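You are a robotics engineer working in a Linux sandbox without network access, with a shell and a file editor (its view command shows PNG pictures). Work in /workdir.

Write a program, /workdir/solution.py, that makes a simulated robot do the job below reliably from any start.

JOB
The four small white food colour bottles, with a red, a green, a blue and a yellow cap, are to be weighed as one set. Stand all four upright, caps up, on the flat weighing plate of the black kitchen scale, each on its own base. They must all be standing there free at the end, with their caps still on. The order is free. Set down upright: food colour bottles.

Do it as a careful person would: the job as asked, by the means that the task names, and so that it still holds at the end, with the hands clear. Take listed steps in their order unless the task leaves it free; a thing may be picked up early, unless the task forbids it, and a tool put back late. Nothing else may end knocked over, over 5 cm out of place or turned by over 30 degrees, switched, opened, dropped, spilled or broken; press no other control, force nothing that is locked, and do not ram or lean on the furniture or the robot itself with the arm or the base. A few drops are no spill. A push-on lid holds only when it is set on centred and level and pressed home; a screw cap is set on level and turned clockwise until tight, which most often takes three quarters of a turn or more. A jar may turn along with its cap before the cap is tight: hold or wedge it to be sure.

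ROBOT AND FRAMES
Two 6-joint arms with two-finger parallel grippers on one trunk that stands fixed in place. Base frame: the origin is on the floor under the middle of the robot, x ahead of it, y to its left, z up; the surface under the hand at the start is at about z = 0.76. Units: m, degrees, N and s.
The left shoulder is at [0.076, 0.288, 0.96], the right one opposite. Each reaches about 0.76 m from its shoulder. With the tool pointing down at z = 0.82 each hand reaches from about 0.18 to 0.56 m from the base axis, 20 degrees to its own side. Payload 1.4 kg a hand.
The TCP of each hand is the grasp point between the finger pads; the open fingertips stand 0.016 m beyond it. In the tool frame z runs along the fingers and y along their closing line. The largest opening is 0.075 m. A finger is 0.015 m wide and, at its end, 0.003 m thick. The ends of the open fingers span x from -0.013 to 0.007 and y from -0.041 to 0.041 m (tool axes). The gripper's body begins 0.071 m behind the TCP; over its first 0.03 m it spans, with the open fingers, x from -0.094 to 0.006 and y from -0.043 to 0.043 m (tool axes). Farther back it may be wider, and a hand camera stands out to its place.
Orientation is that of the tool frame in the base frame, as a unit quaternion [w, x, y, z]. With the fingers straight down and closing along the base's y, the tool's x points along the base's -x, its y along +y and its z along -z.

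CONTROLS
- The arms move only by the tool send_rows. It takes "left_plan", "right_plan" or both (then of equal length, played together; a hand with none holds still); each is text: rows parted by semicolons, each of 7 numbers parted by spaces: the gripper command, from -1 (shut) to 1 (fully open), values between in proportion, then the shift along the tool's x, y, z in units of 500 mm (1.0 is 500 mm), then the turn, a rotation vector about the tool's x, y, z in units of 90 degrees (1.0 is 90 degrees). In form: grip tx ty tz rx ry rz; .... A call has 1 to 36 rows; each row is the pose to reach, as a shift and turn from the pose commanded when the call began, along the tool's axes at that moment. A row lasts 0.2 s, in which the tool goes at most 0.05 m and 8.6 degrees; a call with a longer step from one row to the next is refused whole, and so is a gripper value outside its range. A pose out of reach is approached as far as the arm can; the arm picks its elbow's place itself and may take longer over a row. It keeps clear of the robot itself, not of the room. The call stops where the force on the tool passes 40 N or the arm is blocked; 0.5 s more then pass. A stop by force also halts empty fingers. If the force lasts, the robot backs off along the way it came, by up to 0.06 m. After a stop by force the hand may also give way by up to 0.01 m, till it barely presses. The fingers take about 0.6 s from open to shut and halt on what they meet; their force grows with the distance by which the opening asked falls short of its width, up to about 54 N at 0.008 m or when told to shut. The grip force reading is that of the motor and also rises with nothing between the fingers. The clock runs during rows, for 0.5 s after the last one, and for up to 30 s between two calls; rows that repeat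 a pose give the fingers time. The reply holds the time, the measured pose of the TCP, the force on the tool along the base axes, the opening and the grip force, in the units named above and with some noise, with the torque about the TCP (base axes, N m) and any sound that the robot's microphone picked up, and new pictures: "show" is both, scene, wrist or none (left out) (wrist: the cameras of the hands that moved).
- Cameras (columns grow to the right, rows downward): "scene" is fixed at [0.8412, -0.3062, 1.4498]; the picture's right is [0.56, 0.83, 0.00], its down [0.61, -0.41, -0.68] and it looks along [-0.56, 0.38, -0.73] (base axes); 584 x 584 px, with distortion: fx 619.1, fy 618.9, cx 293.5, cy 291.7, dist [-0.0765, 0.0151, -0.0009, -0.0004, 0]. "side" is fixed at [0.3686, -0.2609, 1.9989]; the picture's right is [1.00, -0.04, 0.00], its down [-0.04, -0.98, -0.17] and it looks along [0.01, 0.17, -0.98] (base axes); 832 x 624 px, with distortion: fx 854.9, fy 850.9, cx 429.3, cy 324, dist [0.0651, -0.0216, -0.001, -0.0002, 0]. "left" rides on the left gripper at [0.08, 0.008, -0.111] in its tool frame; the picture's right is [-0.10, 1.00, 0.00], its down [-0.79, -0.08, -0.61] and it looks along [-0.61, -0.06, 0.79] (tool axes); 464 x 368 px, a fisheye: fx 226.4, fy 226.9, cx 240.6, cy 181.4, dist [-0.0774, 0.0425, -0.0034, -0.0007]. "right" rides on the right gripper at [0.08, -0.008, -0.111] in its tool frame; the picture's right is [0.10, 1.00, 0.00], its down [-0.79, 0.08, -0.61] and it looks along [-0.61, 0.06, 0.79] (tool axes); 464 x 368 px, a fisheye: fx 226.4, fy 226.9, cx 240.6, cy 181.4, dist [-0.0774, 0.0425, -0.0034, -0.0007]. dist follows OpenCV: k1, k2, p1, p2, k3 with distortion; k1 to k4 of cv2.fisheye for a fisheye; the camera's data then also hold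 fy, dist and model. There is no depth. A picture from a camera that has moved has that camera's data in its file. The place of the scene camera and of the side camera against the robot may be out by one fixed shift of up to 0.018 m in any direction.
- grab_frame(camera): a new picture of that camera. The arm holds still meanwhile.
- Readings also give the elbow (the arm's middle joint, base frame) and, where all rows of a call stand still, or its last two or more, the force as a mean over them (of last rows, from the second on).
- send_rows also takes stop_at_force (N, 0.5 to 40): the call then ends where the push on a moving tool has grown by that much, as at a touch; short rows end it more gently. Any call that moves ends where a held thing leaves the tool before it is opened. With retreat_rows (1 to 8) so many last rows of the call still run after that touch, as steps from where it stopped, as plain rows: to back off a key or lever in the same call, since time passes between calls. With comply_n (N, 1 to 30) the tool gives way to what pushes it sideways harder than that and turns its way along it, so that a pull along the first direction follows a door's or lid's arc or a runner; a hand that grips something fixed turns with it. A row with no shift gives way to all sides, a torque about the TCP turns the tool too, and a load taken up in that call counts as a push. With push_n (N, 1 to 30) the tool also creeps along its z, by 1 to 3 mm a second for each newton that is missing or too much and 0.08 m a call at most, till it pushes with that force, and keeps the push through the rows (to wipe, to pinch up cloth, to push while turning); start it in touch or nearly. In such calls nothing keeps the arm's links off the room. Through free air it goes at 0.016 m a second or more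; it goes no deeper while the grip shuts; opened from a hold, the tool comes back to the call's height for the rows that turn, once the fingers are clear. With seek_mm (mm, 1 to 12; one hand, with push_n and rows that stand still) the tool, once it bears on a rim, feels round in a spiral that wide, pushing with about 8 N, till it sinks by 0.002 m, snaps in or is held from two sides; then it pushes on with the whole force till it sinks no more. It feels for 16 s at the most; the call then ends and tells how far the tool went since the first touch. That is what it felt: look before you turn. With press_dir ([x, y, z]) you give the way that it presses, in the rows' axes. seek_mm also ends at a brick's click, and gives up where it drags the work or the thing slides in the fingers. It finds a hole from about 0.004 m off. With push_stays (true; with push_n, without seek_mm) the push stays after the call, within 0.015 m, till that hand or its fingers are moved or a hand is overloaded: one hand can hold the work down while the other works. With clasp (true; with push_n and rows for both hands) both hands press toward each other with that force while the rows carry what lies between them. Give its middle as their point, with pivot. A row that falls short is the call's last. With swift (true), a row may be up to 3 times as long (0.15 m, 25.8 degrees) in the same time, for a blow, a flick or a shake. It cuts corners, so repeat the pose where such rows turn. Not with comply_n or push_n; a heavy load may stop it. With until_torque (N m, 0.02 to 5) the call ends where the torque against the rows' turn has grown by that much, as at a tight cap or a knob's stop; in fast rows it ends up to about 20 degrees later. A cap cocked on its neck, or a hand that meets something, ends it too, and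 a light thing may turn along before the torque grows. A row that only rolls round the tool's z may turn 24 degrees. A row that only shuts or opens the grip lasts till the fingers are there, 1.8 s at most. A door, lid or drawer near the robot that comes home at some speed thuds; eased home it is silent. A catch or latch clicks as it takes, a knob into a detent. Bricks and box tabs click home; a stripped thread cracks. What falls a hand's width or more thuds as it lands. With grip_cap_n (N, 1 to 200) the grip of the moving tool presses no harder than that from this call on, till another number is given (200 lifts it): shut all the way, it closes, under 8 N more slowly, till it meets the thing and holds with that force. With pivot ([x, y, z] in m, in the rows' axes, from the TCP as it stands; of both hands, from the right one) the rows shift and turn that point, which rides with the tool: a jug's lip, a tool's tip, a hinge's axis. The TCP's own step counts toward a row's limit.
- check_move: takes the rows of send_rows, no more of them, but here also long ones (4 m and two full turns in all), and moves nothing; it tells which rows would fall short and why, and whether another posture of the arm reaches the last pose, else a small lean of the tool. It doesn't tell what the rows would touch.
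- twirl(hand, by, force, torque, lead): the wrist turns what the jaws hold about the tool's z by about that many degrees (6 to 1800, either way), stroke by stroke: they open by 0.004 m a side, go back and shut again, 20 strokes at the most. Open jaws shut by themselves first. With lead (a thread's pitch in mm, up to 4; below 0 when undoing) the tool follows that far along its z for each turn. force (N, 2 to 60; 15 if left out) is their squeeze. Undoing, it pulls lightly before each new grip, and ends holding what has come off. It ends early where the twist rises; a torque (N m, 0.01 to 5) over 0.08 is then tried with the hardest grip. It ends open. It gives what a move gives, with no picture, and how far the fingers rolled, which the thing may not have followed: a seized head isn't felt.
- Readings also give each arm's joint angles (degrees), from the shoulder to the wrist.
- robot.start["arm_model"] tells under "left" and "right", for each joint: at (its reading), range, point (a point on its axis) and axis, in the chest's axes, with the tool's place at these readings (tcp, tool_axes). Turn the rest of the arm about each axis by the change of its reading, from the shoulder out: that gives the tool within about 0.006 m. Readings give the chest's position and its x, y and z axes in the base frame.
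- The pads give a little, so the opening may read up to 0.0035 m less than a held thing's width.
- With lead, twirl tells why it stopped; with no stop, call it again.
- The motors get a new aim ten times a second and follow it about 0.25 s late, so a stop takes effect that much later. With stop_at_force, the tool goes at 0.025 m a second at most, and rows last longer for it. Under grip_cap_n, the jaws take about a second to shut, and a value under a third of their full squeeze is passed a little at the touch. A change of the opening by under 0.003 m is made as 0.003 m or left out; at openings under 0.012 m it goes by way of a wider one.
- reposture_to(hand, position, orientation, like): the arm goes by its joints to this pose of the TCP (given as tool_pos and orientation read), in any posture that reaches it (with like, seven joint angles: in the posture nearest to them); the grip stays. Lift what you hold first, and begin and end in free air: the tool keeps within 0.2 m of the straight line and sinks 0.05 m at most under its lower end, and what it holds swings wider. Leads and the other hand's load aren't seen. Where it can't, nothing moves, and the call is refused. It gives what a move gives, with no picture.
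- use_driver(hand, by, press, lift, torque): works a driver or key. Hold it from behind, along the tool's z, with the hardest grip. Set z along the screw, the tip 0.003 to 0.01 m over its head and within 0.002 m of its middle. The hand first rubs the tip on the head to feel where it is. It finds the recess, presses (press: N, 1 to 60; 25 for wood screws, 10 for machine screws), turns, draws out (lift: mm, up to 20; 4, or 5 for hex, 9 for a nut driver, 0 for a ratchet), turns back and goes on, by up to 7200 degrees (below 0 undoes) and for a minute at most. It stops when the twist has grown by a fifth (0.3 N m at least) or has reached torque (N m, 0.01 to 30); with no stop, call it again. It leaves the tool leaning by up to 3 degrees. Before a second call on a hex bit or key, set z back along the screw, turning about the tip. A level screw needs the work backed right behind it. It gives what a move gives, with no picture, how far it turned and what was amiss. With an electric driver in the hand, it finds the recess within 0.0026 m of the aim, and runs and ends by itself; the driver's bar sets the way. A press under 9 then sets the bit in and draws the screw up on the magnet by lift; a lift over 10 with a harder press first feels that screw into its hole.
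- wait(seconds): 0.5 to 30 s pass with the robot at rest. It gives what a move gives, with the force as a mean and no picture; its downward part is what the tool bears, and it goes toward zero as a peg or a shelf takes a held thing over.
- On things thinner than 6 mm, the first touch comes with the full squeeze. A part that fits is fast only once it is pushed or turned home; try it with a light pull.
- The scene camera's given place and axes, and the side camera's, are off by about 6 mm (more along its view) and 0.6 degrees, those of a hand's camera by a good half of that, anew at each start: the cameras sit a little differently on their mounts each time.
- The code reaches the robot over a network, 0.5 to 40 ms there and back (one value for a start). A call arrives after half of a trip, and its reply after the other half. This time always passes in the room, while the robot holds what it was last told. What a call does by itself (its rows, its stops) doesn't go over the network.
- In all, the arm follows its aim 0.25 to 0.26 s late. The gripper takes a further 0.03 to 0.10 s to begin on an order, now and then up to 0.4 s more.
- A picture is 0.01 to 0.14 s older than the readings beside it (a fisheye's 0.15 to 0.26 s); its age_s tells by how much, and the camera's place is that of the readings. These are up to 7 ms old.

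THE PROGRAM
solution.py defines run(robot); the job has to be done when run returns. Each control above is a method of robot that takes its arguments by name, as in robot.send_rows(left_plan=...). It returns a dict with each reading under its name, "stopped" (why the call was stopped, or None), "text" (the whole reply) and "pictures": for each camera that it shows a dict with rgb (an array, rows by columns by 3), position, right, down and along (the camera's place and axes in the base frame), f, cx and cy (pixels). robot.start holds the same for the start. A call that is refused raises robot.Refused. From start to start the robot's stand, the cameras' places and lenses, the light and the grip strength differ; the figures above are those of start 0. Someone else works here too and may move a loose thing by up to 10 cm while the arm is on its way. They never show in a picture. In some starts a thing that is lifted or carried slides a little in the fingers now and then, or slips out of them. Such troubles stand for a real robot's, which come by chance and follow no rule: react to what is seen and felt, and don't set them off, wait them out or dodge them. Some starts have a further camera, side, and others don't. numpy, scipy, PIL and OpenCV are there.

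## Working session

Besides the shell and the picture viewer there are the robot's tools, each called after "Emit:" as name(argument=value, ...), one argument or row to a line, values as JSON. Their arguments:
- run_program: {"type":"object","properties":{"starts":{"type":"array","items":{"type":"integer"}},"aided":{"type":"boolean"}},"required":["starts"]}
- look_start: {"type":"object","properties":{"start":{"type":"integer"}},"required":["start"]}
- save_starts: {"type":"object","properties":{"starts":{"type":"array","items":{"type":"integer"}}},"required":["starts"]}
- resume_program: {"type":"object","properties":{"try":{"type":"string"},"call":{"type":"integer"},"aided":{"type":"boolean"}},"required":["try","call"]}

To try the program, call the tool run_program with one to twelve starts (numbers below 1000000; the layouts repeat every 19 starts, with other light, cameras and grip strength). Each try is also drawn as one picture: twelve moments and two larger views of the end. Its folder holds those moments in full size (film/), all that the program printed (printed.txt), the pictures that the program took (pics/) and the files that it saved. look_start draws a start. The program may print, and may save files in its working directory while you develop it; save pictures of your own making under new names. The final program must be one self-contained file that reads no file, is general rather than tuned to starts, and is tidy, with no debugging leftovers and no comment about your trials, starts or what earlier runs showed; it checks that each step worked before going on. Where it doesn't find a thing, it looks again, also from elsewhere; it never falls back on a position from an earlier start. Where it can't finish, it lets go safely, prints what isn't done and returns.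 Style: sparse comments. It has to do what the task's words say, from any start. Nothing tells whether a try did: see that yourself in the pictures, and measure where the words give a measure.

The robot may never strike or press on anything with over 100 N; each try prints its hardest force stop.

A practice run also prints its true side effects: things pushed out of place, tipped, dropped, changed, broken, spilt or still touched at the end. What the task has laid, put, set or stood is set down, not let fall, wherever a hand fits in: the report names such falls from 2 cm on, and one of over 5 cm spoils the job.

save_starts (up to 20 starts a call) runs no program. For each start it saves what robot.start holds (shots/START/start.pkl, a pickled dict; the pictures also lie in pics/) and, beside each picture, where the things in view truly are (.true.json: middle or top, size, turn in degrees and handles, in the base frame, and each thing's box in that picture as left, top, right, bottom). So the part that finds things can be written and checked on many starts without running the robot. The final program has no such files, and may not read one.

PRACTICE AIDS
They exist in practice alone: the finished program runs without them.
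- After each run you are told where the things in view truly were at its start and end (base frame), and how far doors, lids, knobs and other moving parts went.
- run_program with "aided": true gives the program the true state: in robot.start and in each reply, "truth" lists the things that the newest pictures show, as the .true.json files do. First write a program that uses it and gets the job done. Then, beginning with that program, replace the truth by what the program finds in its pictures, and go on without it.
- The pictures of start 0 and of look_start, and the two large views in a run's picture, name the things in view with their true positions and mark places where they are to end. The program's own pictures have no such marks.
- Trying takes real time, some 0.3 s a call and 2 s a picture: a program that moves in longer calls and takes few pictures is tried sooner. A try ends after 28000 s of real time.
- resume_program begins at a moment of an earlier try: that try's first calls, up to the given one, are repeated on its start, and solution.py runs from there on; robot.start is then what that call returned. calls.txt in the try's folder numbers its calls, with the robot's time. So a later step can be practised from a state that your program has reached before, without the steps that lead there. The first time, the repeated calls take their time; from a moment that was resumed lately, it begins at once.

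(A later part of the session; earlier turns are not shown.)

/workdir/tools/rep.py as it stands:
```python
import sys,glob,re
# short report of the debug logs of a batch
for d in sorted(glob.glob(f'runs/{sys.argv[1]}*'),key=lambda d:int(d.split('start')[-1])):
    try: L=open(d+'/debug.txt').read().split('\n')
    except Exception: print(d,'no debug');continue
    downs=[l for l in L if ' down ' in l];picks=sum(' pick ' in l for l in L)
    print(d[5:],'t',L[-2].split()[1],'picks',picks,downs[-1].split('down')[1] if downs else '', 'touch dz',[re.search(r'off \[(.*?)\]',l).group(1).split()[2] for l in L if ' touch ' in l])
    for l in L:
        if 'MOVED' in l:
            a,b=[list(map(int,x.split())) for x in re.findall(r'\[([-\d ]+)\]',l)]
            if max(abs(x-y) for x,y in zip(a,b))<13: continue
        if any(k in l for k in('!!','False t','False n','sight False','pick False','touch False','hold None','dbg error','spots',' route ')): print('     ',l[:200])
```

Emit:
run_program(
  starts=[2,22,23,24,25,26,27,28,29,30,31,32],
  aided=true,
)

```text
start 2: the program ran to its end; ended at 153 s after 139 calls; force stops 0; side effects: none; picture: runs/011_start2/film.png
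truly, at the start (base frame, m): red food colour bottle middle [0.31, 0.04, 0.801], turned -90.0 degrees; kitchen scale pan top [0.418, -0.16, 0.778], turned -90.0 degrees; green food colour bottle middle [0.44, 0.08, 0.801], turned -90.0 degrees; blue food colour bottle middle [0.58, 0.04, 0.801], turned -90.0 degrees; yellow food colour bottle middle [0.58, -0.07, 0.801], turned -90.0 degrees; lid middle [0.31, 0.04, 0.838], turned -90.0 degrees; lid middle [0.44, 0.08, 0.838], turned -90.0 degrees; kitchen scale tare button middle [0.314, -0.215, 0.779], slid to -0.0 (shut 0.0, open 0.002); kitchen scale middle [0.4, -0.16, 0.769], turned -90.0 degrees; lid middle [0.58, 0.04, 0.838], turned -90.0 degrees; lid middle [0.58, -0.07, 0.838], turned -90.0 degrees; sponge middle [0.66, -0.22, 0.776]; dial middle [0.749, -0.055, 0.808], turned to 0.0 degrees (shut 0.0, open 355.0)
truly, at the end (base frame, m): red food colour bottle middle [0.395, -0.123, 0.819], turned -129.0 degrees; kitchen scale pan top [0.418, -0.16, 0.778], turned -90.0 degrees; green food colour bottle middle [0.389, -0.196, 0.819], turned -88.0 degrees; blue food colour bottle middle [0.459, -0.189, 0.819], turned -94.0 degrees; yellow food colour bottle middle [0.454, -0.124, 0.819], turned -105.0 degrees; lid middle [0.389, -0.196, 0.856], turned -88.0 degrees; kitchen scale tare button middle [0.314, -0.215, 0.779], slid to -0.0 (shut 0.0, open 0.002); lid middle [0.459, -0.189, 0.856], turned -94.0 degrees; lid middle [0.395, -0.123, 0.856], turned -129.0 degrees; lid middle [0.454, -0.124, 0.856], turned -105.0 degrees; kitchen scale middle [0.4, -0.16, 0.769], turned -90.0 degrees; clamshell lid middle [0.534, 0.675, 1.026], turned to 180.0 degrees (shut 0.0, open 180.0)
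truly, parts that move: kitchen scale tare button slides from 0 (shut) to 2 (open) mm: -0 at the start, -0 to -0 on the way, -0 at the end; dial turns from 0 (shut) to 355 (open) degrees: 0 at the start, 0 to 0 on the way, 0 at the end; clamshell lid turns from 0 (shut) to 180 (open) degrees: 180 at the start, 180 to 180 on the way, 180 at the end; white mixer planetary hub turns from 0 (shut) to 360 (open) degrees: -0 at the start, -0 to -0 on the way, -0 at the end; white mixer whisk turns from 0 (shut) to 360 (open) degrees: 0 at the start, 0 to 0 on the way, 0 at the end
Done: all four bottles stand on the weighing plate.

start 22: the program ran to its end; ended at 160 s after 140 calls; force stops 0; side effects: none; picture: runs/011_start22/film.png
truly, at the start (base frame, m): red food colour bottle middle [0.36, 0.04, 0.801], turned -90.0 degrees; kitchen scale pan top [0.468, -0.16, 0.778], turned -90.0 degrees; green food colour bottle middle [0.49, 0.08, 0.801], turned -90.0 degrees; blue food colour bottle middle [0.63, 0.04, 0.801], turned -90.0 degrees; yellow food colour bottle middle [0.63, -0.07, 0.801], turned -90.0 degrees; lid middle [0.36, 0.04, 0.838], turned -90.0 degrees; kitchen scale tare button middle [0.364, -0.215, 0.779], slid to -0.0 (shut 0.0, open 0.002); lid middle [0.49, 0.08, 0.838], turned -90.0 degrees; kitchen scale middle [0.45, -0.16, 0.769], turned -90.0 degrees; lid middle [0.63, -0.07, 0.838], turned -90.0 degrees; lid middle [0.63, 0.04, 0.838], turned -90.0 degrees; sponge middle [0.71, -0.22, 0.776]
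truly, at the end (base frame, m): red food colour bottle middle [0.437, -0.121, 0.819], turned -141.0 degrees; kitchen scale pan top [0.468, -0.16, 0.778], turned -90.0 degrees; green food colour bottle middle [0.437, -0.193, 0.819], turned -88.0 degrees; blue food colour bottle middle [0.508, -0.121, 0.819], turned -116.0 degrees; yellow food colour bottle middle [0.509, -0.193, 0.819], turned -83.0 degrees; lid middle [0.437, -0.193, 0.856], turned -88.0 degrees; kitchen scale tare button middle [0.364, -0.215, 0.779], slid to -0.0 (shut 0.0, open 0.002); lid middle [0.437, -0.121, 0.856], turned -141.0 degrees; lid middle [0.509, -0.193, 0.856], turned -83.0 degrees; kitchen scale middle [0.45, -0.16, 0.769], turned -90.0 degrees; lid middle [0.508, -0.121, 0.856], turned -116.0 degrees
truly, parts that move: kitchen scale tare button slides from 0 (shut) to 2 (open) mm: -0 at the start, -0 to -0 on the way, -0 at the end; dial turns from 0 (shut) to 355 (open) degrees: 0 at the start, 0 to 0 on the way, 0 at the end; white mixer planetary hub turns from 0 (shut) to 360 (open) degrees: -0 at the start, -0 to -0 on the way, -0 at the end; white mixer whisk turns from 0 (shut) to 360 (open) degrees: 0 at the start, 0 to 0 on the way, 0 at the end
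Done: all four bottles stand on the weighing plate.

start 23: the program ran to its end; ended at 180 s after 166 calls; force stops 0; side effects: none; picture: runs/011_start23/film.png
truly, at the start (base frame, m): red food colour bottle middle [0.26, -0.01, 0.801], turned -90.0 degrees; kitchen scale pan top [0.368, -0.21, 0.778], turned -90.0 degrees; green food colour bottle middle [0.39, 0.03, 0.801], turned -90.0 degrees; blue food colour bottle middle [0.53, -0.01, 0.801], turned -90.0 degrees; yellow food colour bottle middle [0.53, -0.12, 0.801], turned -90.0 degrees; lid middle [0.26, -0.01, 0.838], turned -90.0 degrees; lid middle [0.39, 0.03, 0.838], turned -90.0 degrees; kitchen scale middle [0.35, -0.21, 0.769], turned -90.0 degrees; kitchen scale tare button middle [0.264, -0.265, 0.779], slid to -0.0 (shut 0.0, open 0.002); lid middle [0.53, -0.12, 0.838], turned -90.0 degrees; sponge middle [0.61, -0.27, 0.776]; lid middle [0.53, -0.01, 0.838], turned -90.0 degrees; dial middle [0.699, -0.105, 0.808], turned to 0.0 degrees (shut 0.0, open 355.0); kitchen timer middle [0.699, -0.105, 0.777], turned -90.0 degrees; measuring jug middle [0.8, -0.25, 0.832], turned -60.0 degrees
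truly, at the end (base frame, m): red food colour bottle middle [0.337, -0.174, 0.819], turned -111.0 degrees; kitchen scale pan top [0.368, -0.21, 0.778], turned -90.0 degrees; green food colour bottle middle [0.332, -0.248, 0.819], turned -109.0 degrees; blue food colour bottle middle [0.411, -0.247, 0.819], turned -97.0 degrees; yellow food colour bottle middle [0.407, -0.174, 0.819], turned -89.0 degrees; lid middle [0.332, -0.248, 0.856], turned -109.0 degrees; lid middle [0.337, -0.174, 0.856], turned -111.0 degrees; kitchen scale tare button middle [0.264, -0.265, 0.779], slid to -0.0 (shut 0.0, open 0.002); lid middle [0.411, -0.247, 0.856], turned -97.0 degrees; lid middle [0.407, -0.174, 0.856], turned -89.0 degrees; kitchen scale middle [0.35, -0.21, 0.769], turned -90.0 degrees; clamshell lid middle [0.484, 0.625, 1.026], turned to 180.0 degrees (shut 0.0, open 180.0); paper gift bag middle [0.49, 0.631, 0.894]; piping template sheet middle [0.507, 0.634, 0.897], its own corners [[0.472, 0.717, 0.76], [0.539, 0.55, 0.76], [0.531, 0.547, 1.036], [0.464, 0.714, 1.036]], 15% lying open; sponge middle [0.61, -0.27, 0.776]
truly, parts that move: kitchen scale tare button slides from 0 (shut) to 2 (open) mm: -0 at the start, -0 to -0 on the way, -0 at the end; dial turns from 0 (shut) to 355 (open) degrees: 0 at the start, 0 to 0 on the way, 0 at the end; clamshell lid turns from 0 (shut) to 180 (open) degrees: 180 at the start, 180 to 180 on the way, 180 at the end; white mixer planetary hub turns from 0 (shut) to 360 (open) degrees: -0 at the start, -0 to -0 on the way, -0 at the end; white mixer whisk turns from 0 (shut) to 360 (open) degrees: 0 at the start, 0 to 0 on the way, 0 at the end
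Done: all four bottles stand on the weighing plate.

start 24: the program ran to its end; ended at 185 s after 168 calls; force stops 0; side effects: none; picture: runs/011_start24/film.png
truly, at the start (base frame, m): red food colour bottle middle [0.31, 0.04, 0.801], turned -90.0 degrees; kitchen scale pan top [0.418, -0.16, 0.778], turned -90.0 degrees; green food colour bottle middle [0.44, 0.08, 0.801], turned -90.0 degrees; blue food colour bottle middle [0.58, 0.04, 0.801], turned -90.0 degrees; yellow food colour bottle middle [0.58, -0.07, 0.801], turned -90.0 degrees; lid middle [0.31, 0.04, 0.838], turned -90.0 degrees; lid middle [0.44, 0.08, 0.838], turned -90.0 degrees; kitchen scale tare button middle [0.314, -0.215, 0.779], slid to -0.0 (shut 0.0, open 0.002); kitchen scale middle [0.4, -0.16, 0.769], turned -90.0 degrees; lid middle [0.58, 0.04, 0.838], turned -90.0 degrees; lid middle [0.58, -0.07, 0.838], turned -90.0 degrees; sponge middle [0.66, -0.22, 0.776]
truly, at the end (base frame, m): red food colour bottle middle [0.385, -0.125, 0.819], turned -81.0 degrees; kitchen scale pan top [0.418, -0.16, 0.778], turned -90.0 degrees; green food colour bottle middle [0.381, -0.194, 0.819], turned -88.0 degrees; blue food colour bottle middle [0.457, -0.195, 0.819], turned -94.0 degrees; yellow food colour bottle middle [0.458, -0.121, 0.819], turned -105.0 degrees; lid middle [0.381, -0.194, 0.856], turned -88.0 degrees; kitchen scale tare button middle [0.314, -0.215, 0.779], slid to -0.0 (shut 0.0, open 0.002); lid middle [0.385, -0.125, 0.856], turned -81.0 degrees; lid middle [0.457, -0.195, 0.856], turned -94.0 degrees; kitchen scale middle [0.4, -0.16, 0.769], turned -90.0 degrees; lid middle [0.458, -0.121, 0.856], turned -105.0 degrees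; clamshell lid middle [0.533, 0.675, 1.026], turned to 180.0 degrees (shut 0.0, open 180.0)
truly, parts that move: kitchen scale tare button slides from 0 (shut) to 2 (open) mm: -0 at the start, -0 to -0 on the way, -0 at the end; clamshell lid turns from 0 (shut) to 180 (open) degrees: 180 at the start, 180 to 180 on the way, 180 at the end; dial turns from 0 (shut) to 355 (open) degrees: 0 at the start, 0 to 0 on the way, 0 at the end
Done: all four bottles stand on the weighing plate.

start 25: the program ran to its end; ended at 152 s after 139 calls; force stops 0; side effects: none; picture: runs/011_start25/film.png
truly, at the start (base frame, m): red food colour bottle middle [0.36, 0.04, 0.801], turned -90.0 degrees; kitchen scale pan top [0.468, -0.16, 0.778], turned -90.0 degrees; green food colour bottle middle [0.49, 0.08, 0.801], turned -90.0 degrees; blue food colour bottle middle [0.63, 0.04, 0.801], turned -90.0 degrees; yellow food colour bottle middle [0.63, -0.07, 0.801], turned -90.0 degrees; lid middle [0.36, 0.04, 0.838], turned -90.0 degrees; kitchen scale tare button middle [0.364, -0.215, 0.779], slid to -0.0 (shut 0.0, open 0.002); lid middle [0.49, 0.08, 0.838], turned -90.0 degrees; kitchen scale middle [0.45, -0.16, 0.769], turned -90.0 degrees; lid middle [0.63, 0.04, 0.838], turned -90.0 degrees; lid middle [0.63, -0.07, 0.838], turned -90.0 degrees; sponge middle [0.71, -0.22, 0.776]
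truly, at the end (base frame, m): red food colour bottle middle [0.439, -0.123, 0.819], turned -112.0 degrees; kitchen scale pan top [0.468, -0.16, 0.778], turned -90.0 degrees; green food colour bottle middle [0.433, -0.195, 0.819], turned -101.0 degrees; blue food colour bottle middle [0.506, -0.198, 0.819], turned -95.0 degrees; yellow food colour bottle middle [0.508, -0.12, 0.819], turned -115.0 degrees; lid middle [0.433, -0.195, 0.856], turned -101.0 degrees; kitchen scale tare button middle [0.364, -0.215, 0.779], slid to -0.0 (shut 0.0, open 0.002); lid middle [0.439, -0.123, 0.856], turned -112.0 degrees; lid middle [0.506, -0.198, 0.856], turned -95.0 degrees; kitchen scale middle [0.45, -0.16, 0.769], turned -90.0 degrees; lid middle [0.508, -0.12, 0.856], turned -115.0 degrees
truly, parts that move: kitchen scale tare button slides from 0 (shut) to 2 (open) mm: -0 at the start, -0 to -0 on the way, -0 at the end; dial turns from 0 (shut) to 355 (open) degrees: 0 at the start, 0 to 0 on the way, 0 at the end; white mixer whisk turns from 0 (shut) to 360 (open) degrees: 0 at the start, 0 to 0 on the way, 0 at the end; white mixer planetary hub turns from 0 (shut) to 360 (open) degrees: -0 at the start, -0 to -0 on the way, -0 at the end
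Done: all four bottles stand on the weighing plate.

start 26: the program ran to its end; ended at 179 s after 168 calls; force stops 0; side effects: none; picture: runs/011_start26/film.png
truly, at the start (base frame, m): red food colour bottle middle [0.26, -0.01, 0.801], turned -90.0 degrees; kitchen scale pan top [0.368, -0.21, 0.778], turned -90.0 degrees; green food colour bottle middle [0.39, 0.03, 0.801], turned -90.0 degrees; blue food colour bottle middle [0.53, -0.01, 0.801], turned -90.0 degrees; yellow food colour bottle middle [0.53, -0.12, 0.801], turned -90.0 degrees; lid middle [0.26, -0.01, 0.838], turned -90.0 degrees; lid middle [0.39, 0.03, 0.838], turned -90.0 degrees; kitchen scale tare button middle [0.264, -0.265, 0.779], slid to -0.0 (shut 0.0, open 0.002); kitchen scale middle [0.35, -0.21, 0.769], turned -90.0 degrees; lid middle [0.53, -0.12, 0.838], turned -90.0 degrees; lid middle [0.53, -0.01, 0.838], turned -90.0 degrees; sponge middle [0.61, -0.27, 0.776]; dial middle [0.699, -0.105, 0.808], turned to 0.0 degrees (shut 0.0, open 355.0)
truly, at the end (base frame, m): red food colour bottle middle [0.33, -0.176, 0.819], turned -99.0 degrees; kitchen scale pan top [0.368, -0.21, 0.778], turned -90.0 degrees; green food colour bottle middle [0.327, -0.249, 0.819], turned -111.0 degrees; blue food colour bottle middle [0.403, -0.247, 0.819], turned -93.0 degrees; yellow food colour bottle middle [0.403, -0.178, 0.819], turned -61.0 degrees; lid middle [0.327, -0.249, 0.856], turned -111.0 degrees; lid middle [0.33, -0.176, 0.856], turned -99.0 degrees; lid middle [0.403, -0.247, 0.856], turned -93.0 degrees; kitchen scale tare button middle [0.264, -0.265, 0.779], slid to -0.0 (shut 0.0, open 0.002); lid middle [0.403, -0.178, 0.856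], turned -61.0 degrees; kitchen scale middle [0.35, -0.21, 0.769], turned -90.0 degrees; paper gift bag middle [0.49, 0.631, 0.894]; piping template sheet middle [0.507, 0.634, 0.897], its own corners [[0.472, 0.717, 0.76], [0.539, 0.55, 0.76], [0.531, 0.547, 1.036], [0.464, 0.714, 1.036]], 15% lying open; sponge middle [0.61, -0.27, 0.776]
truly, parts that move: kitchen scale tare button slides from 0 (shut) to 2 (open) mm: -0 at the start, -0 to -0 on the way, -0 at the end; dial turns from 0 (shut) to 355 (open) degrees: 0 at the start, 0 to 0 on the way, 0 at the end; clamshell lid turns from 0 (shut) to 180 (open) degrees: 180 at the start, 180 to 180 on the way, 180 at the end; white mixer planetary hub turns from 0 (shut) to 360 (open) degrees: -0 at the start, -0 to -0 on the way, -0 at the end; white mixer whisk turns from 0 (shut) to 360 (open) degrees: 0 at the start, 0 to 0 on the way, 0 at the end
Done: all four bottles stand on the weighing plate.

start 27: the program ran to its end; ended at 211 s after 194 calls; force stops 0; side effects: none; picture: runs/011_start27/film.png
truly, at the start (base frame, m): red food colour bottle middle [0.31, 0.04, 0.801], turned -90.0 degrees; kitchen scale pan top [0.418, -0.16, 0.778], turned -90.0 degrees; green food colour bottle middle [0.44, 0.08, 0.801], turned -90.0 degrees; blue food colour bottle middle [0.58, 0.04, 0.801], turned -90.0 degrees; yellow food colour bottle middle [0.58, -0.07, 0.801], turned -90.0 degrees; lid middle [0.44, 0.08, 0.838], turned -90.0 degrees; lid middle [0.31, 0.04, 0.838], turned -90.0 degrees; kitchen scale tare button middle [0.314, -0.215, 0.779], slid to -0.0 (shut 0.0, open 0.002); kitchen scale middle [0.4, -0.16, 0.769], turned -90.0 degrees; lid middle [0.58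, 0.04, 0.838], turned -90.0 degrees; lid middle [0.58, -0.07, 0.838], turned -90.0 degrees; sponge middle [0.66, -0.22, 0.776]
truly, at the end (base frame, m): red food colour bottle middle [0.385, -0.123, 0.819], turned -153.0 degrees; kitchen scale pan top [0.418, -0.16, 0.778], turned -90.0 degrees; green food colour bottle middle [0.453, -0.126, 0.819], turned -66.0 degrees; blue food colour bottle middle [0.456, -0.194, 0.819], turned -98.0 degrees; yellow food colour bottle middle [0.386, -0.198, 0.819], turned -94.0 degrees; lid middle [0.386, -0.198, 0.856], turned -94.0 degrees; kitchen scale tare button middle [0.314, -0.215, 0.779], slid to -0.0 (shut 0.0, open 0.002); lid middle [0.456, -0.194, 0.856], turned -98.0 degrees; lid middle [0.385, -0.123, 0.856], turned -153.0 degrees; lid middle [0.453, -0.126, 0.856], turned -66.0 degrees; kitchen scale middle [0.4, -0.16, 0.769], turned -90.0 degrees; clamshell lid middle [0.534, 0.675, 1.026], turned to 180.0 degrees (shut 0.0, open 180.0)
truly, parts that move: kitchen scale tare button slides from 0 (shut) to 2 (open) mm: -0 at the start, -0 to -0 on the way, -0 at the end; clamshell lid turns from 0 (shut) to 180 (open) degrees: 180 at the start, 180 to 180 on the way, 180 at the end; dial turns from 0 (shut) to 355 (open) degrees: 0 at the start, 0 to 0 on the way, 0 at the end; white mixer whisk turns from 0 (shut) to 360 (open) degrees: 0 at the start, 0 to 0 on the way, 0 at the end; white mixer planetary hub turns from 0 (shut) to 360 (open) degrees: -0 at the start, -0 to -0 on the way, -0 at the end
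Done: all four bottles stand on the weighing plate.

start 28: the program ran to its end; ended at 155 s after 147 calls; force stops 0; side effects: none; picture: runs/011_start28/film.png
truly, at the start (base frame, m): red food colour bottle middle [0.36, 0.04, 0.801], turned -90.0 degrees; kitchen scale pan top [0.468, -0.16, 0.778], turned -90.0 degrees; green food colour bottle middle [0.49, 0.08, 0.801], turned -90.0 degrees; blue food colour bottle middle [0.63, 0.04, 0.801], turned -90.0 degrees; yellow food colour bottle middle [0.63, -0.07, 0.801], turned -90.0 degrees; lid middle [0.36, 0.04, 0.838], turned -90.0 degrees; kitchen scale tare button middle [0.364, -0.215, 0.779], slid to -0.0 (shut 0.0, open 0.002); kitchen scale middle [0.45, -0.16, 0.769], turned -90.0 degrees; lid middle [0.49, 0.08, 0.838], turned -90.0 degrees; lid middle [0.63, -0.07, 0.838], turned -90.0 degrees; lid middle [0.63, 0.04, 0.838], turned -90.0 degrees
truly, at the end (base frame, m): red food colour bottle middle [0.434, -0.127, 0.819], turned -84.0 degrees; kitchen scale pan top [0.468, -0.16, 0.778], turned -90.0 degrees; green food colour bottle middle [0.437, -0.195, 0.819], turned -99.0 degrees; blue food colour bottle middle [0.511, -0.12, 0.819], turned -115.0 degrees; yellow food colour bottle middle [0.511, -0.194, 0.819], turned -83.0 degrees; lid middle [0.437, -0.195, 0.856], turned -99.0 degrees; kitchen scale tare button middle [0.364, -0.215, 0.779], slid to -0.0 (shut 0.0, open 0.002); lid middle [0.434, -0.127, 0.856], turned -84.0 degrees; lid middle [0.511, -0.194, 0.856], turned -83.0 degrees; kitchen scale middle [0.45, -0.16, 0.769], turned -90.0 degrees; lid middle [0.511, -0.12, 0.856], turned -115.0 degrees
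truly, parts that move: kitchen scale tare button slides from 0 (shut) to 2 (open) mm: -0 at the start, -0 to -0 on the way, -0 at the end; dial turns from 0 (shut) to 355 (open) degrees: 0 at the start, 0 to 0 on the way, 0 at the end; white mixer planetary hub turns from 0 (shut) to 360 (open) degrees: -0 at the start, -0 to -0 on the way, -0 at the end; white mixer whisk turns from 0 (shut) to 360 (open) degrees: 0 at the start, 0 to 0 on the way, 0 at the end
Done: all four bottles stand on the weighing plate.

start 29: the program ran to its end; ended at 238 s after 212 calls; force stops 0; side effects: none; picture: runs/011_start29/film.png
truly, at the start (base frame, m): red food colour bottle middle [0.26, -0.01, 0.801], turned -90.0 degrees; kitchen scale pan top [0.368, -0.21, 0.778], turned -90.0 degrees; green food colour bottle middle [0.39, 0.03, 0.801], turned -90.0 degrees; blue food colour bottle middle [0.53, -0.01, 0.801], turned -90.0 degrees; yellow food colour bottle middle [0.53, -0.12, 0.801], turned -90.0 degrees; lid middle [0.26, -0.01, 0.838], turned -90.0 degrees; lid middle [0.39, 0.03, 0.838], turned -90.0 degrees; kitchen scale middle [0.35, -0.21, 0.769], turned -90.0 degrees; kitchen scale tare button middle [0.264, -0.265, 0.779], slid to -0.0 (shut 0.0, open 0.002); lid middle [0.53, -0.12, 0.838], turned -90.0 degrees; lid middle [0.53, -0.01, 0.838], turned -90.0 degrees; sponge middle [0.61, -0.27, 0.776]; dial middle [0.699, -0.105, 0.808], turned to 0.0 degrees (shut 0.0, open 355.0); kitchen timer middle [0.699, -0.105, 0.777], turned -90.0 degrees
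truly, at the end (base frame, m): red food colour bottle middle [0.337, -0.176, 0.819], turned -157.0 degrees; kitchen scale pan top [0.368, -0.21, 0.778], turned -90.0 degrees; green food colour bottle middle [0.329, -0.247, 0.819], turned -109.0 degrees; blue food colour bottle middle [0.408, -0.247, 0.819], turned -103.0 degrees; yellow food colour bottle middle [0.403, -0.175, 0.819], turned -100.0 degrees; lid middle [0.329, -0.247, 0.856], turned -109.0 degrees; lid middle [0.337, -0.176, 0.856], turned -157.0 degrees; lid middle [0.408, -0.247, 0.856], turned -103.0 degrees; kitchen scale tare button middle [0.264, -0.265, 0.779], slid to -0.0 (shut 0.0, open 0.002); lid middle [0.403, -0.175, 0.856], turned -100.0 degrees; kitchen scale middle [0.35, -0.21, 0.769], turned -90.0 degrees; clamshell lid middle [0.484, 0.625, 1.026], turned to 180.0 degrees (shut 0.0, open 180.0); paper gift bag middle [0.49, 0.631, 0.894]; piping template sheet middle [0.507, 0.634, 0.897], its own corners [[0.472, 0.717, 0.76], [0.539, 0.55, 0.76], [0.531, 0.547, 1.036], [0.464, 0.714, 1.036]], 15% lying open; sponge middle [0.61, -0.27, 0.776]
truly, parts that move: kitchen scale tare button slides from 0 (shut) to 2 (open) mm: -0 at the start, -0 to -0 on the way, -0 at the end; dial turns from 0 (shut) to 355 (open) degrees: 0 at the start, 0 to 0 on the way, 0 at the end; clamshell lid turns from 0 (shut) to 180 (open) degrees: 180 at the start, 180 to 180 on the way, 180 at the end; white mixer planetary hub turns from 0 (shut) to 360 (open) degrees: -0 at the start, -0 to -0 on the way, -0 at the end; white mixer whisk turns from 0 (shut) to 360 (open) degrees: 0 at the start, 0 to 0 on the way, 0 at the end
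Done: all four bottles stand on the weighing plate.

start 30: the program ran to its end; ended at 151 s after 140 calls; force stops 0; side effects: none; picture: runs/011_start30/film.png
truly, at the start (base frame, m): red food colour bottle middle [0.31, 0.04, 0.801], turned -90.0 degrees; kitchen scale pan top [0.418, -0.16, 0.778], turned -90.0 degrees; green food colour bottle middle [0.44, 0.08, 0.801], turned -90.0 degrees; blue food colour bottle middle [0.58, 0.04, 0.801], turned -90.0 degrees; yellow food colour bottle middle [0.58, -0.07, 0.801], turned -90.0 degrees; lid middle [0.31, 0.04, 0.838], turned -90.0 degrees; kitchen scale tare button middle [0.314, -0.215, 0.779], slid to -0.0 (shut 0.0, open 0.002); lid middle [0.44, 0.08, 0.838], turned -90.0 degrees; kitchen scale middle [0.4, -0.16, 0.769], turned -90.0 degrees; lid middle [0.58, -0.07, 0.838], turned -90.0 degrees; lid middle [0.58, 0.04, 0.838], turned -90.0 degrees; sponge middle [0.66, -0.22, 0.776]
truly, at the end (base frame, m): red food colour bottle middle [0.387, -0.125, 0.819], turned -100.0 degrees; kitchen scale pan top [0.418, -0.16, 0.778], turned -90.0 degrees; green food colour bottle middle [0.386, -0.196, 0.819], turned -101.0 degrees; blue food colour bottle middle [0.46, -0.117, 0.819], turned -104.0 degrees; yellow food colour bottle middle [0.448, -0.2, 0.819], turned -81.0 degrees; lid middle [0.386, -0.196, 0.856], turned -101.0 degrees; kitchen scale tare button middle [0.314, -0.215, 0.779], slid to -0.0 (shut 0.0, open 0.002); lid middle [0.448, -0.2, 0.856], turned -81.0 degrees; lid middle [0.387, -0.125, 0.856], turned -100.0 degrees; kitchen scale middle [0.4, -0.16, 0.769], turned -90.0 degrees; lid middle [0.46, -0.117, 0.856], turned -104.0 degrees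; clamshell lid middle [0.533, 0.675, 1.026], turned to 180.0 degrees (shut 0.0, open 180.0)
truly, parts that move: kitchen scale tare button slides from 0 (shut) to 2 (open) mm: -0 at the start, -0 to -0 on the way, -0 at the end; clamshell lid turns from 0 (shut) to 180 (open) degrees: 180 at the start, 180 to 180 on the way, 180 at the end; dial turns from 0 (shut) to 355 (open) degrees: 0 at the start, 0 to 0 on the way, 0 at the end; white mixer planetary hub turns from 0 (shut) to 360 (open) degrees: -0 at the start, -0 to -0 on the way, -0 at the end
Done: all four bottles stand on the weighing plate.

start 31: the program ran to its end; ended at 173 s after 162 calls; force stops 0; side effects: none; picture: runs/011_start31/film.png
truly, at the start (base frame, m): red food colour bottle middle [0.26, -0.01, 0.801], turned -90.0 degrees; kitchen scale pan top [0.368, -0.21, 0.778], turned -90.0 degrees; green food colour bottle middle [0.39, 0.03, 0.801], turned -90.0 degrees; blue food colour bottle middle [0.53, -0.01, 0.801], turned -90.0 degrees; yellow food colour bottle middle [0.53, -0.12, 0.801], turned -90.0 degrees; lid middle [0.26, -0.01, 0.838], turned -90.0 degrees; lid middle [0.39, 0.03, 0.838], turned -90.0 degrees; kitchen scale tare button middle [0.264, -0.265, 0.779], slid to -0.0 (shut 0.0, open 0.002); kitchen scale middle [0.35, -0.21, 0.769], turned -90.0 degrees; lid middle [0.53, -0.01, 0.838], turned -90.0 degrees; lid middle [0.53, -0.12, 0.838], turned -90.0 degrees; sponge middle [0.61, -0.27, 0.776]
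truly, at the end (base frame, m): red food colour bottle middle [0.333, -0.176, 0.819], turned -89.0 degrees; kitchen scale pan top [0.368, -0.21, 0.778], turned -90.0 degrees; green food colour bottle middle [0.334, -0.243, 0.819], turned -96.0 degrees; blue food colour bottle middle [0.409, -0.246, 0.819], turned -107.0 degrees; yellow food colour bottle middle [0.405, -0.178, 0.819], turned -102.0 degrees; lid middle [0.334, -0.243, 0.856], turned -96.0 degrees; lid middle [0.333, -0.176, 0.856], turned -89.0 degrees; lid middle [0.409, -0.246, 0.856], turned -107.0 degrees; kitchen scale tare button middle [0.264, -0.265, 0.779], slid to -0.0 (shut 0.0, open 0.002); lid middle [0.405, -0.178, 0.856], turned -102.0 degrees; kitchen scale middle [0.35, -0.21, 0.769], turned -90.0 degrees; clamshell lid middle [0.484, 0.625, 1.026], turned to 180.0 degrees (shut 0.0, open 180.0); paper gift bag middle [0.49, 0.631, 0.894]; piping template sheet middle [0.507, 0.634, 0.897], its own corners [[0.472, 0.717, 0.76], [0.539, 0.55, 0.76], [0.531, 0.547, 1.036], [0.464, 0.714, 1.036]], 15% lying open; sponge middle [0.61, -0.27, 0.776]
truly, parts that move: kitchen scale tare button slides from 0 (shut) to 2 (open) mm: -0 at the start, -0 to -0 on the way, -0 at the end; clamshell lid turns from 0 (shut) to 180 (open) degrees: 180 at the start, 180 to 180 on the way, 180 at the end; dial turns from 0 (shut) to 355 (open) degrees: 0 at the start, 0 to 0 on the way, 0 at the end; white mixer planetary hub turns from 0 (shut) to 360 (open) degrees: -0 at the start, -0 to -0 on the way, -0 at the end; white mixer whisk turns from 0 (shut) to 360 (open) degrees: 0 at the start, 0 to 0 on the way, 0 at the end
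Done: all four bottles stand on the weighing plate.

start 32: the program ran to its end; ended at 156 s after 142 calls; force stops 0; side effects: none; picture: runs/011_start32/film.png
truly, at the start (base frame, m): red food colour bottle middle [0.31, 0.04, 0.801], turned -90.0 degrees; kitchen scale pan top [0.418, -0.16, 0.778], turned -90.0 degrees; green food colour bottle middle [0.44, 0.08, 0.801], turned -90.0 degrees; blue food colour bottle middle [0.58, 0.04, 0.801], turned -90.0 degrees; yellow food colour bottle middle [0.58, -0.07, 0.801], turned -90.0 degrees; lid middle [0.31, 0.04, 0.838], turned -90.0 degrees; lid middle [0.44, 0.08, 0.838], turned -90.0 degrees; kitchen scale tare button middle [0.314, -0.215, 0.779], slid to -0.0 (shut 0.0, open 0.002); kitchen scale middle [0.4, -0.16, 0.769], turned -90.0 degrees; lid middle [0.58, 0.04, 0.838], turned -90.0 degrees; lid middle [0.58, -0.07, 0.838], turned -90.0 degrees; sponge middle [0.66, -0.22, 0.776]
truly, at the end (base frame, m): red food colour bottle middle [0.387, -0.13, 0.819], turned -71.0 degrees; kitchen scale pan top [0.418, -0.16, 0.778], turned -90.0 degrees; green food colour bottle middle [0.384, -0.194, 0.819], turned -87.0 degrees; blue food colour bottle middle [0.46, -0.194, 0.819], turned -94.0 degrees; yellow food colour bottle middle [0.457, -0.123, 0.819], turned -120.0 degrees; lid middle [0.384, -0.194, 0.856], turned -87.0 degrees; kitchen scale tare button middle [0.314, -0.215, 0.779], slid to -0.0 (shut 0.0, open 0.002); lid middle [0.387, -0.13, 0.856], turned -71.0 degrees; lid middle [0.46, -0.194, 0.856], turned -94.0 degrees; kitchen scale middle [0.4, -0.16, 0.769], turned -90.0 degrees; lid middle [0.457, -0.123, 0.856], turned -120.0 degrees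; clamshell lid middle [0.533, 0.675, 1.026], turned to 180.0 degrees (shut 0.0, open 180.0)
truly, parts that move: kitchen scale tare button slides from 0 (shut) to 2 (open) mm: -0 at the start, -0 to -0 on the way, -0 at the end; clamshell lid turns from 0 (shut) to 180 (open) degrees: 180 at the start, 180 to 180 on the way, 180 at the end; dial turns from 0 (shut) to 355 (open) degrees: 0 at the start, 0 to 0 on the way, 0 at the end; white mixer planetary hub turns from 0 (shut) to 360 (open) degrees: -0 at the start, -0 to -0 on the way, -0 at the end
Done: all four bottles stand on the weighing plate.
```

```bash
cd /workdir; python3 tools/rep.py 011 | cut -c1-190 | grep -v "^ *[0-9]* .*route"
```

```text
011_start2 t 153.0 picks 4  {'b': [41, -29, 0], 'g': [-29, -36, 0], 'r': [-23, 37, 0], 'y': [36, 36, 0]} touch dz ['-2', '-1', '-2', '-1']
011_start22 t 160.4 picks 4  {'g': [-31, -33, 0], 'y': [41, -33, 0], 'r': [-31, 39, 0], 'b': [40, 39, 0]} touch dz ['-1', '-3', '-3', '-3']
011_start23 t 180.2 picks 5  {'b': [43, -37, 0], 'y': [39, 36, 0], 'g': [-36, -38, 0], 'r': [-31, 36, 0]} touch dz ['-3', '-1', '-3', '-5', '-1']
      119 129.6  firm False t18 h49 err[ 8  9 -5] true z/tilt [833   5] w0.03 loose=True fit[ 6  1 17]
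011_start24 t 184.6 picks 5  {'y': [40, 39, 0], 'g': [-37, -34, 0], 'r': [-33, 35, 0], 'b': [39, -35, 0]} touch dz ['-3', '-1', '0', '-3', '-3']
       83  93.5  firm False t28 h52 err[-6  7  8] true z/tilt [817   2] w0.0304 loose=True fit[11  0 22]
011_start25 t 151.9 picks 4  {'y': [40, 40, 0], 'r': [-29, 37, 0], 'b': [38, -38, 0], 'g': [-35, -35, 0]} touch dz ['-3', '-1', '-3', '5']
       17  22.0  firm False t54 h42 err[3 1 2] true z/tilt [829   3] w0.0307 loose=False fit[ 5 -1  3]
011_start26 t 179.2 picks 5  {'r': [-38, 34, 0], 'y': [35, 32, 0], 'b': [35, -37, 0], 'g': [-41, -39, 0]} touch dz ['-1', '-1', '-2', '1', '-2']
      118 127.4  firm False t19 h47 err[-4 19  1] true z/tilt [827   2] w0.0304 loose=True fit[ 6  1 17]
      147 159.3  firm False t18 h38 err[ 4  9 -1] true z/tilt [838   2] w0.0302 loose=False fit[ 3  0 10]
011_start27 t 210.9 picks 6  {'r': [-33, 37, 0], 'g': [35, 34, 0], 'b': [38, -34, 0], 'y': [-32, -38, 0]} touch dz ['-1', '-1', '-1', '3', '-1', '-3']
       86  96.2  firm False t27 h42 err[-6 -3  6] true z/tilt [828   4] w0.0304 loose=True fit[ 7  1 13]
      113 126.3  firm False t19 h51 err[-9  1  6] true z/tilt [816   5] w0.0306 loose=True fit[ 7  1 21]
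011_start28 t 154.9 picks 4  {'g': [-31, -35, 0], 'r': [-34, 33, 0], 'y': [43, -34, 0], 'b': [43, 40, 0]} touch dz ['0', '-2', '-2', '-2']
011_start29 t 238.3 picks 7  {'b': [40, -37, 0], 'r': [-31, 34, 0], 'g': [-39, -37, 0], 'y': [35, 35, 0]} touch dz ['0', '-1', '-1', '-1', '-8', '0']
       18  22.3  firm False t19 h46 err[5 7 0] true z/tilt [823   0] w0.0302 loose=True fit[ 5  0 16]
      144 156.1   !! STOP stopped in row 2 (right hand): the held thing left the tool; the commanded pose is now the measured one []
      144 156.1  firm False none w0.0
      148 161.5 plan red right 4.60 t-45 h34 w0.075 spots [288 -61 776]L-96 2.3s
      151 168.3 plan red right 1.63 t-45 h34 w0.075 spots [288 -61 776]L-91 2.4s
011_start30 t 150.9 picks 4  {'y': [30, -40, 0], 'b': [42, 43, 0], 'g': [-32, -36, 0], 'r': [-31, 35, 0]} touch dz ['1', '0', '0', '-3']
       17  22.5  firm False t27 h34 err[-3  2  8] true z/tilt [833   5] w0.0307 loose=False fit[3 0 7]
011_start31 t 172.9 picks 5  {'g': [-34, -33, 0], 'b': [41, -36, 0], 'y': [37, 32, 0], 'r': [-35, 34, 0]} touch dz ['-2', '10', '0', '-2', '-2']
       50  56.0  firm False t18 h45 err[ 4  4 -1] true z/tilt [825   3] w0.0302 loose=True fit[ 5  0 15]
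011_start32 t 156.0 picks 4  {'b': [42, -34, 0], 'r': [-31, 30, 0], 'y': [39, 37, 0], 'g': [-34, -34, 0]} touch dz ['-4', '-1', '-5', '-5']
```

```bash
cd /workdir && awk '$1>=136 && $1<=182' runs/011_start29/debug.txt | cut -c1-170; grep -h " touch" runs/011_start25/debug.txt | tail -1 | cut -c1-170; grep -h " touch" runs/011_start31/debug.txt | sed -n 2p | cut -c1-170; python3 - <<'E'
import pickle
log=pickle.load(open('/workdir/runs/011_start29/log.pkl','rb'))
for e in log:
    if 141<=e[0]<=146 and 'right_tool_pos' in e[3]: print(e[0],e[3]['right_tool_pos'],e[3]['right_width'],len(e[2]['right_plan'].split(';')),[l for l in e[3]['text'].split('\n') if 'sound' in l.lower()])
E
```

```text
137 145.5  sight True red offset [-2 17  3] err [ 0 18  3] [262  -9 801] s0.85
137 145.5 plan red right 0.31 t27 h33 w0.075 slots [262  -9 801] 0.6s
139 147.8  sight True red offset [-5 13  4] err [-3 14  4] [262  -9 801] s1.00
142 152.6  pick True t27 h33 err[-4 14  4] true z/tilt [801   0] w0.0304 loose=False fit[1 0 2]
144 156.1   !! STOP stopped in row 2 (right hand): the held thing left the tool; the commanded pose is now the measured one []
144 156.1  firm False none w0.0
148 161.5 stock scale [4 4] 2 s0.94 {'scene': [13, -1]} r[2 4]Ls1.00 g[4 3]s1.00m14 b[3 3]s1.00m16 y[2 2]s1.00m20
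148 161.5 plan red right 4.60 t-45 h34 w0.075 spots [288 -61 776]L-96 2.3s
151 168.3  sight True red offset [3 9 7] err [ 5 13  7] [288 -61 776]L-91 s1.00
151 168.3 plan red right 1.63 t-45 h34 w0.075 spots [288 -61 776]L-91 2.4s
153 172.3  sight True red offset [-1  9  5] err [ 1 13  5] [288 -61 776]L-91 s0.87
156 177.1  pick True t-45 h34 err[-2 14  5] true z/tilt [776  91] w0.0304 loose=False fitNone
158 178.8  firm True t-45 h34 err[-2 14  5] true z/tilt [813  90] w0.0304 loose=False fitNone
158 178.8  hold 2.04 [380 -60 801]
160 181.0  firm True t-45 h34 err[-3 15  1] true z/tilt [831  64] w0.0304 loose=False fitNone
162 183.0  firm True t-45 h34 err[-5 13 -3] true z/tilt [845  35] w0.0304 loose=False fitNone
164 185.0  firm True t-45 h34 err[-8  9 -5] true z/tilt [855   5] w0.0304 loose=False fitNone
175 195.3  touch True off [-2 -1 -8] dz [-5.8 -3.9 -4.1 -4.1 -1.6 -0.4  0.2] t-45 h34 err[-8  8 -4] true z/tilt [802   4] w0.0304 loose=False fitNone
178 199.7  down {'b': [40, -37, 0], 'r': [14, 151, 0], 'g': [-39, -37, 0], 'y': [35, 35, 0]}
181 205.2 stock scale [4 4] 2 s0.94 {'scene': [13, -1]} r[1 1]s1.00 g[4 3]s1.00m14 b[3 3]s1.00m16 y[2 2]s1.00m20
181 205.2 plan red right 0.17 t27 h33 w0.075 slots [383 -58 801] 0.1s
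131 142.3  touch True off [5 2 5] dz [-1.7 -1.8 -3.8 -4.1 -0.8 -0.8  0.4] t9 h31 err[ 1  0 -4] true z/tilt [827   2] w0.0307 loose=False fit[0 0 0]
 56  61.9  touch True off [-1  0 10] dz [ 8.4 -7.1 -2.1 -2.7 -0.3 -0.5 -0.1] t18 h45 err[ 3  4 -1] true z/tilt [813   4] w0.0302 loose=True fit[ 5  0 15]
141 [0.2573, 0.0034, 0.797] 0.0304 2 []
143 [0.2537, -0.0018, 0.8304] 0.03 6 []
144 [0.2545, -0.0002, 0.8395] 0.0 2 []
145 [0.2544, -0.0018, 0.9127] 0.0 9 []
146 [0.258, -0.2359, 0.9561] 0.0745 13 []
```

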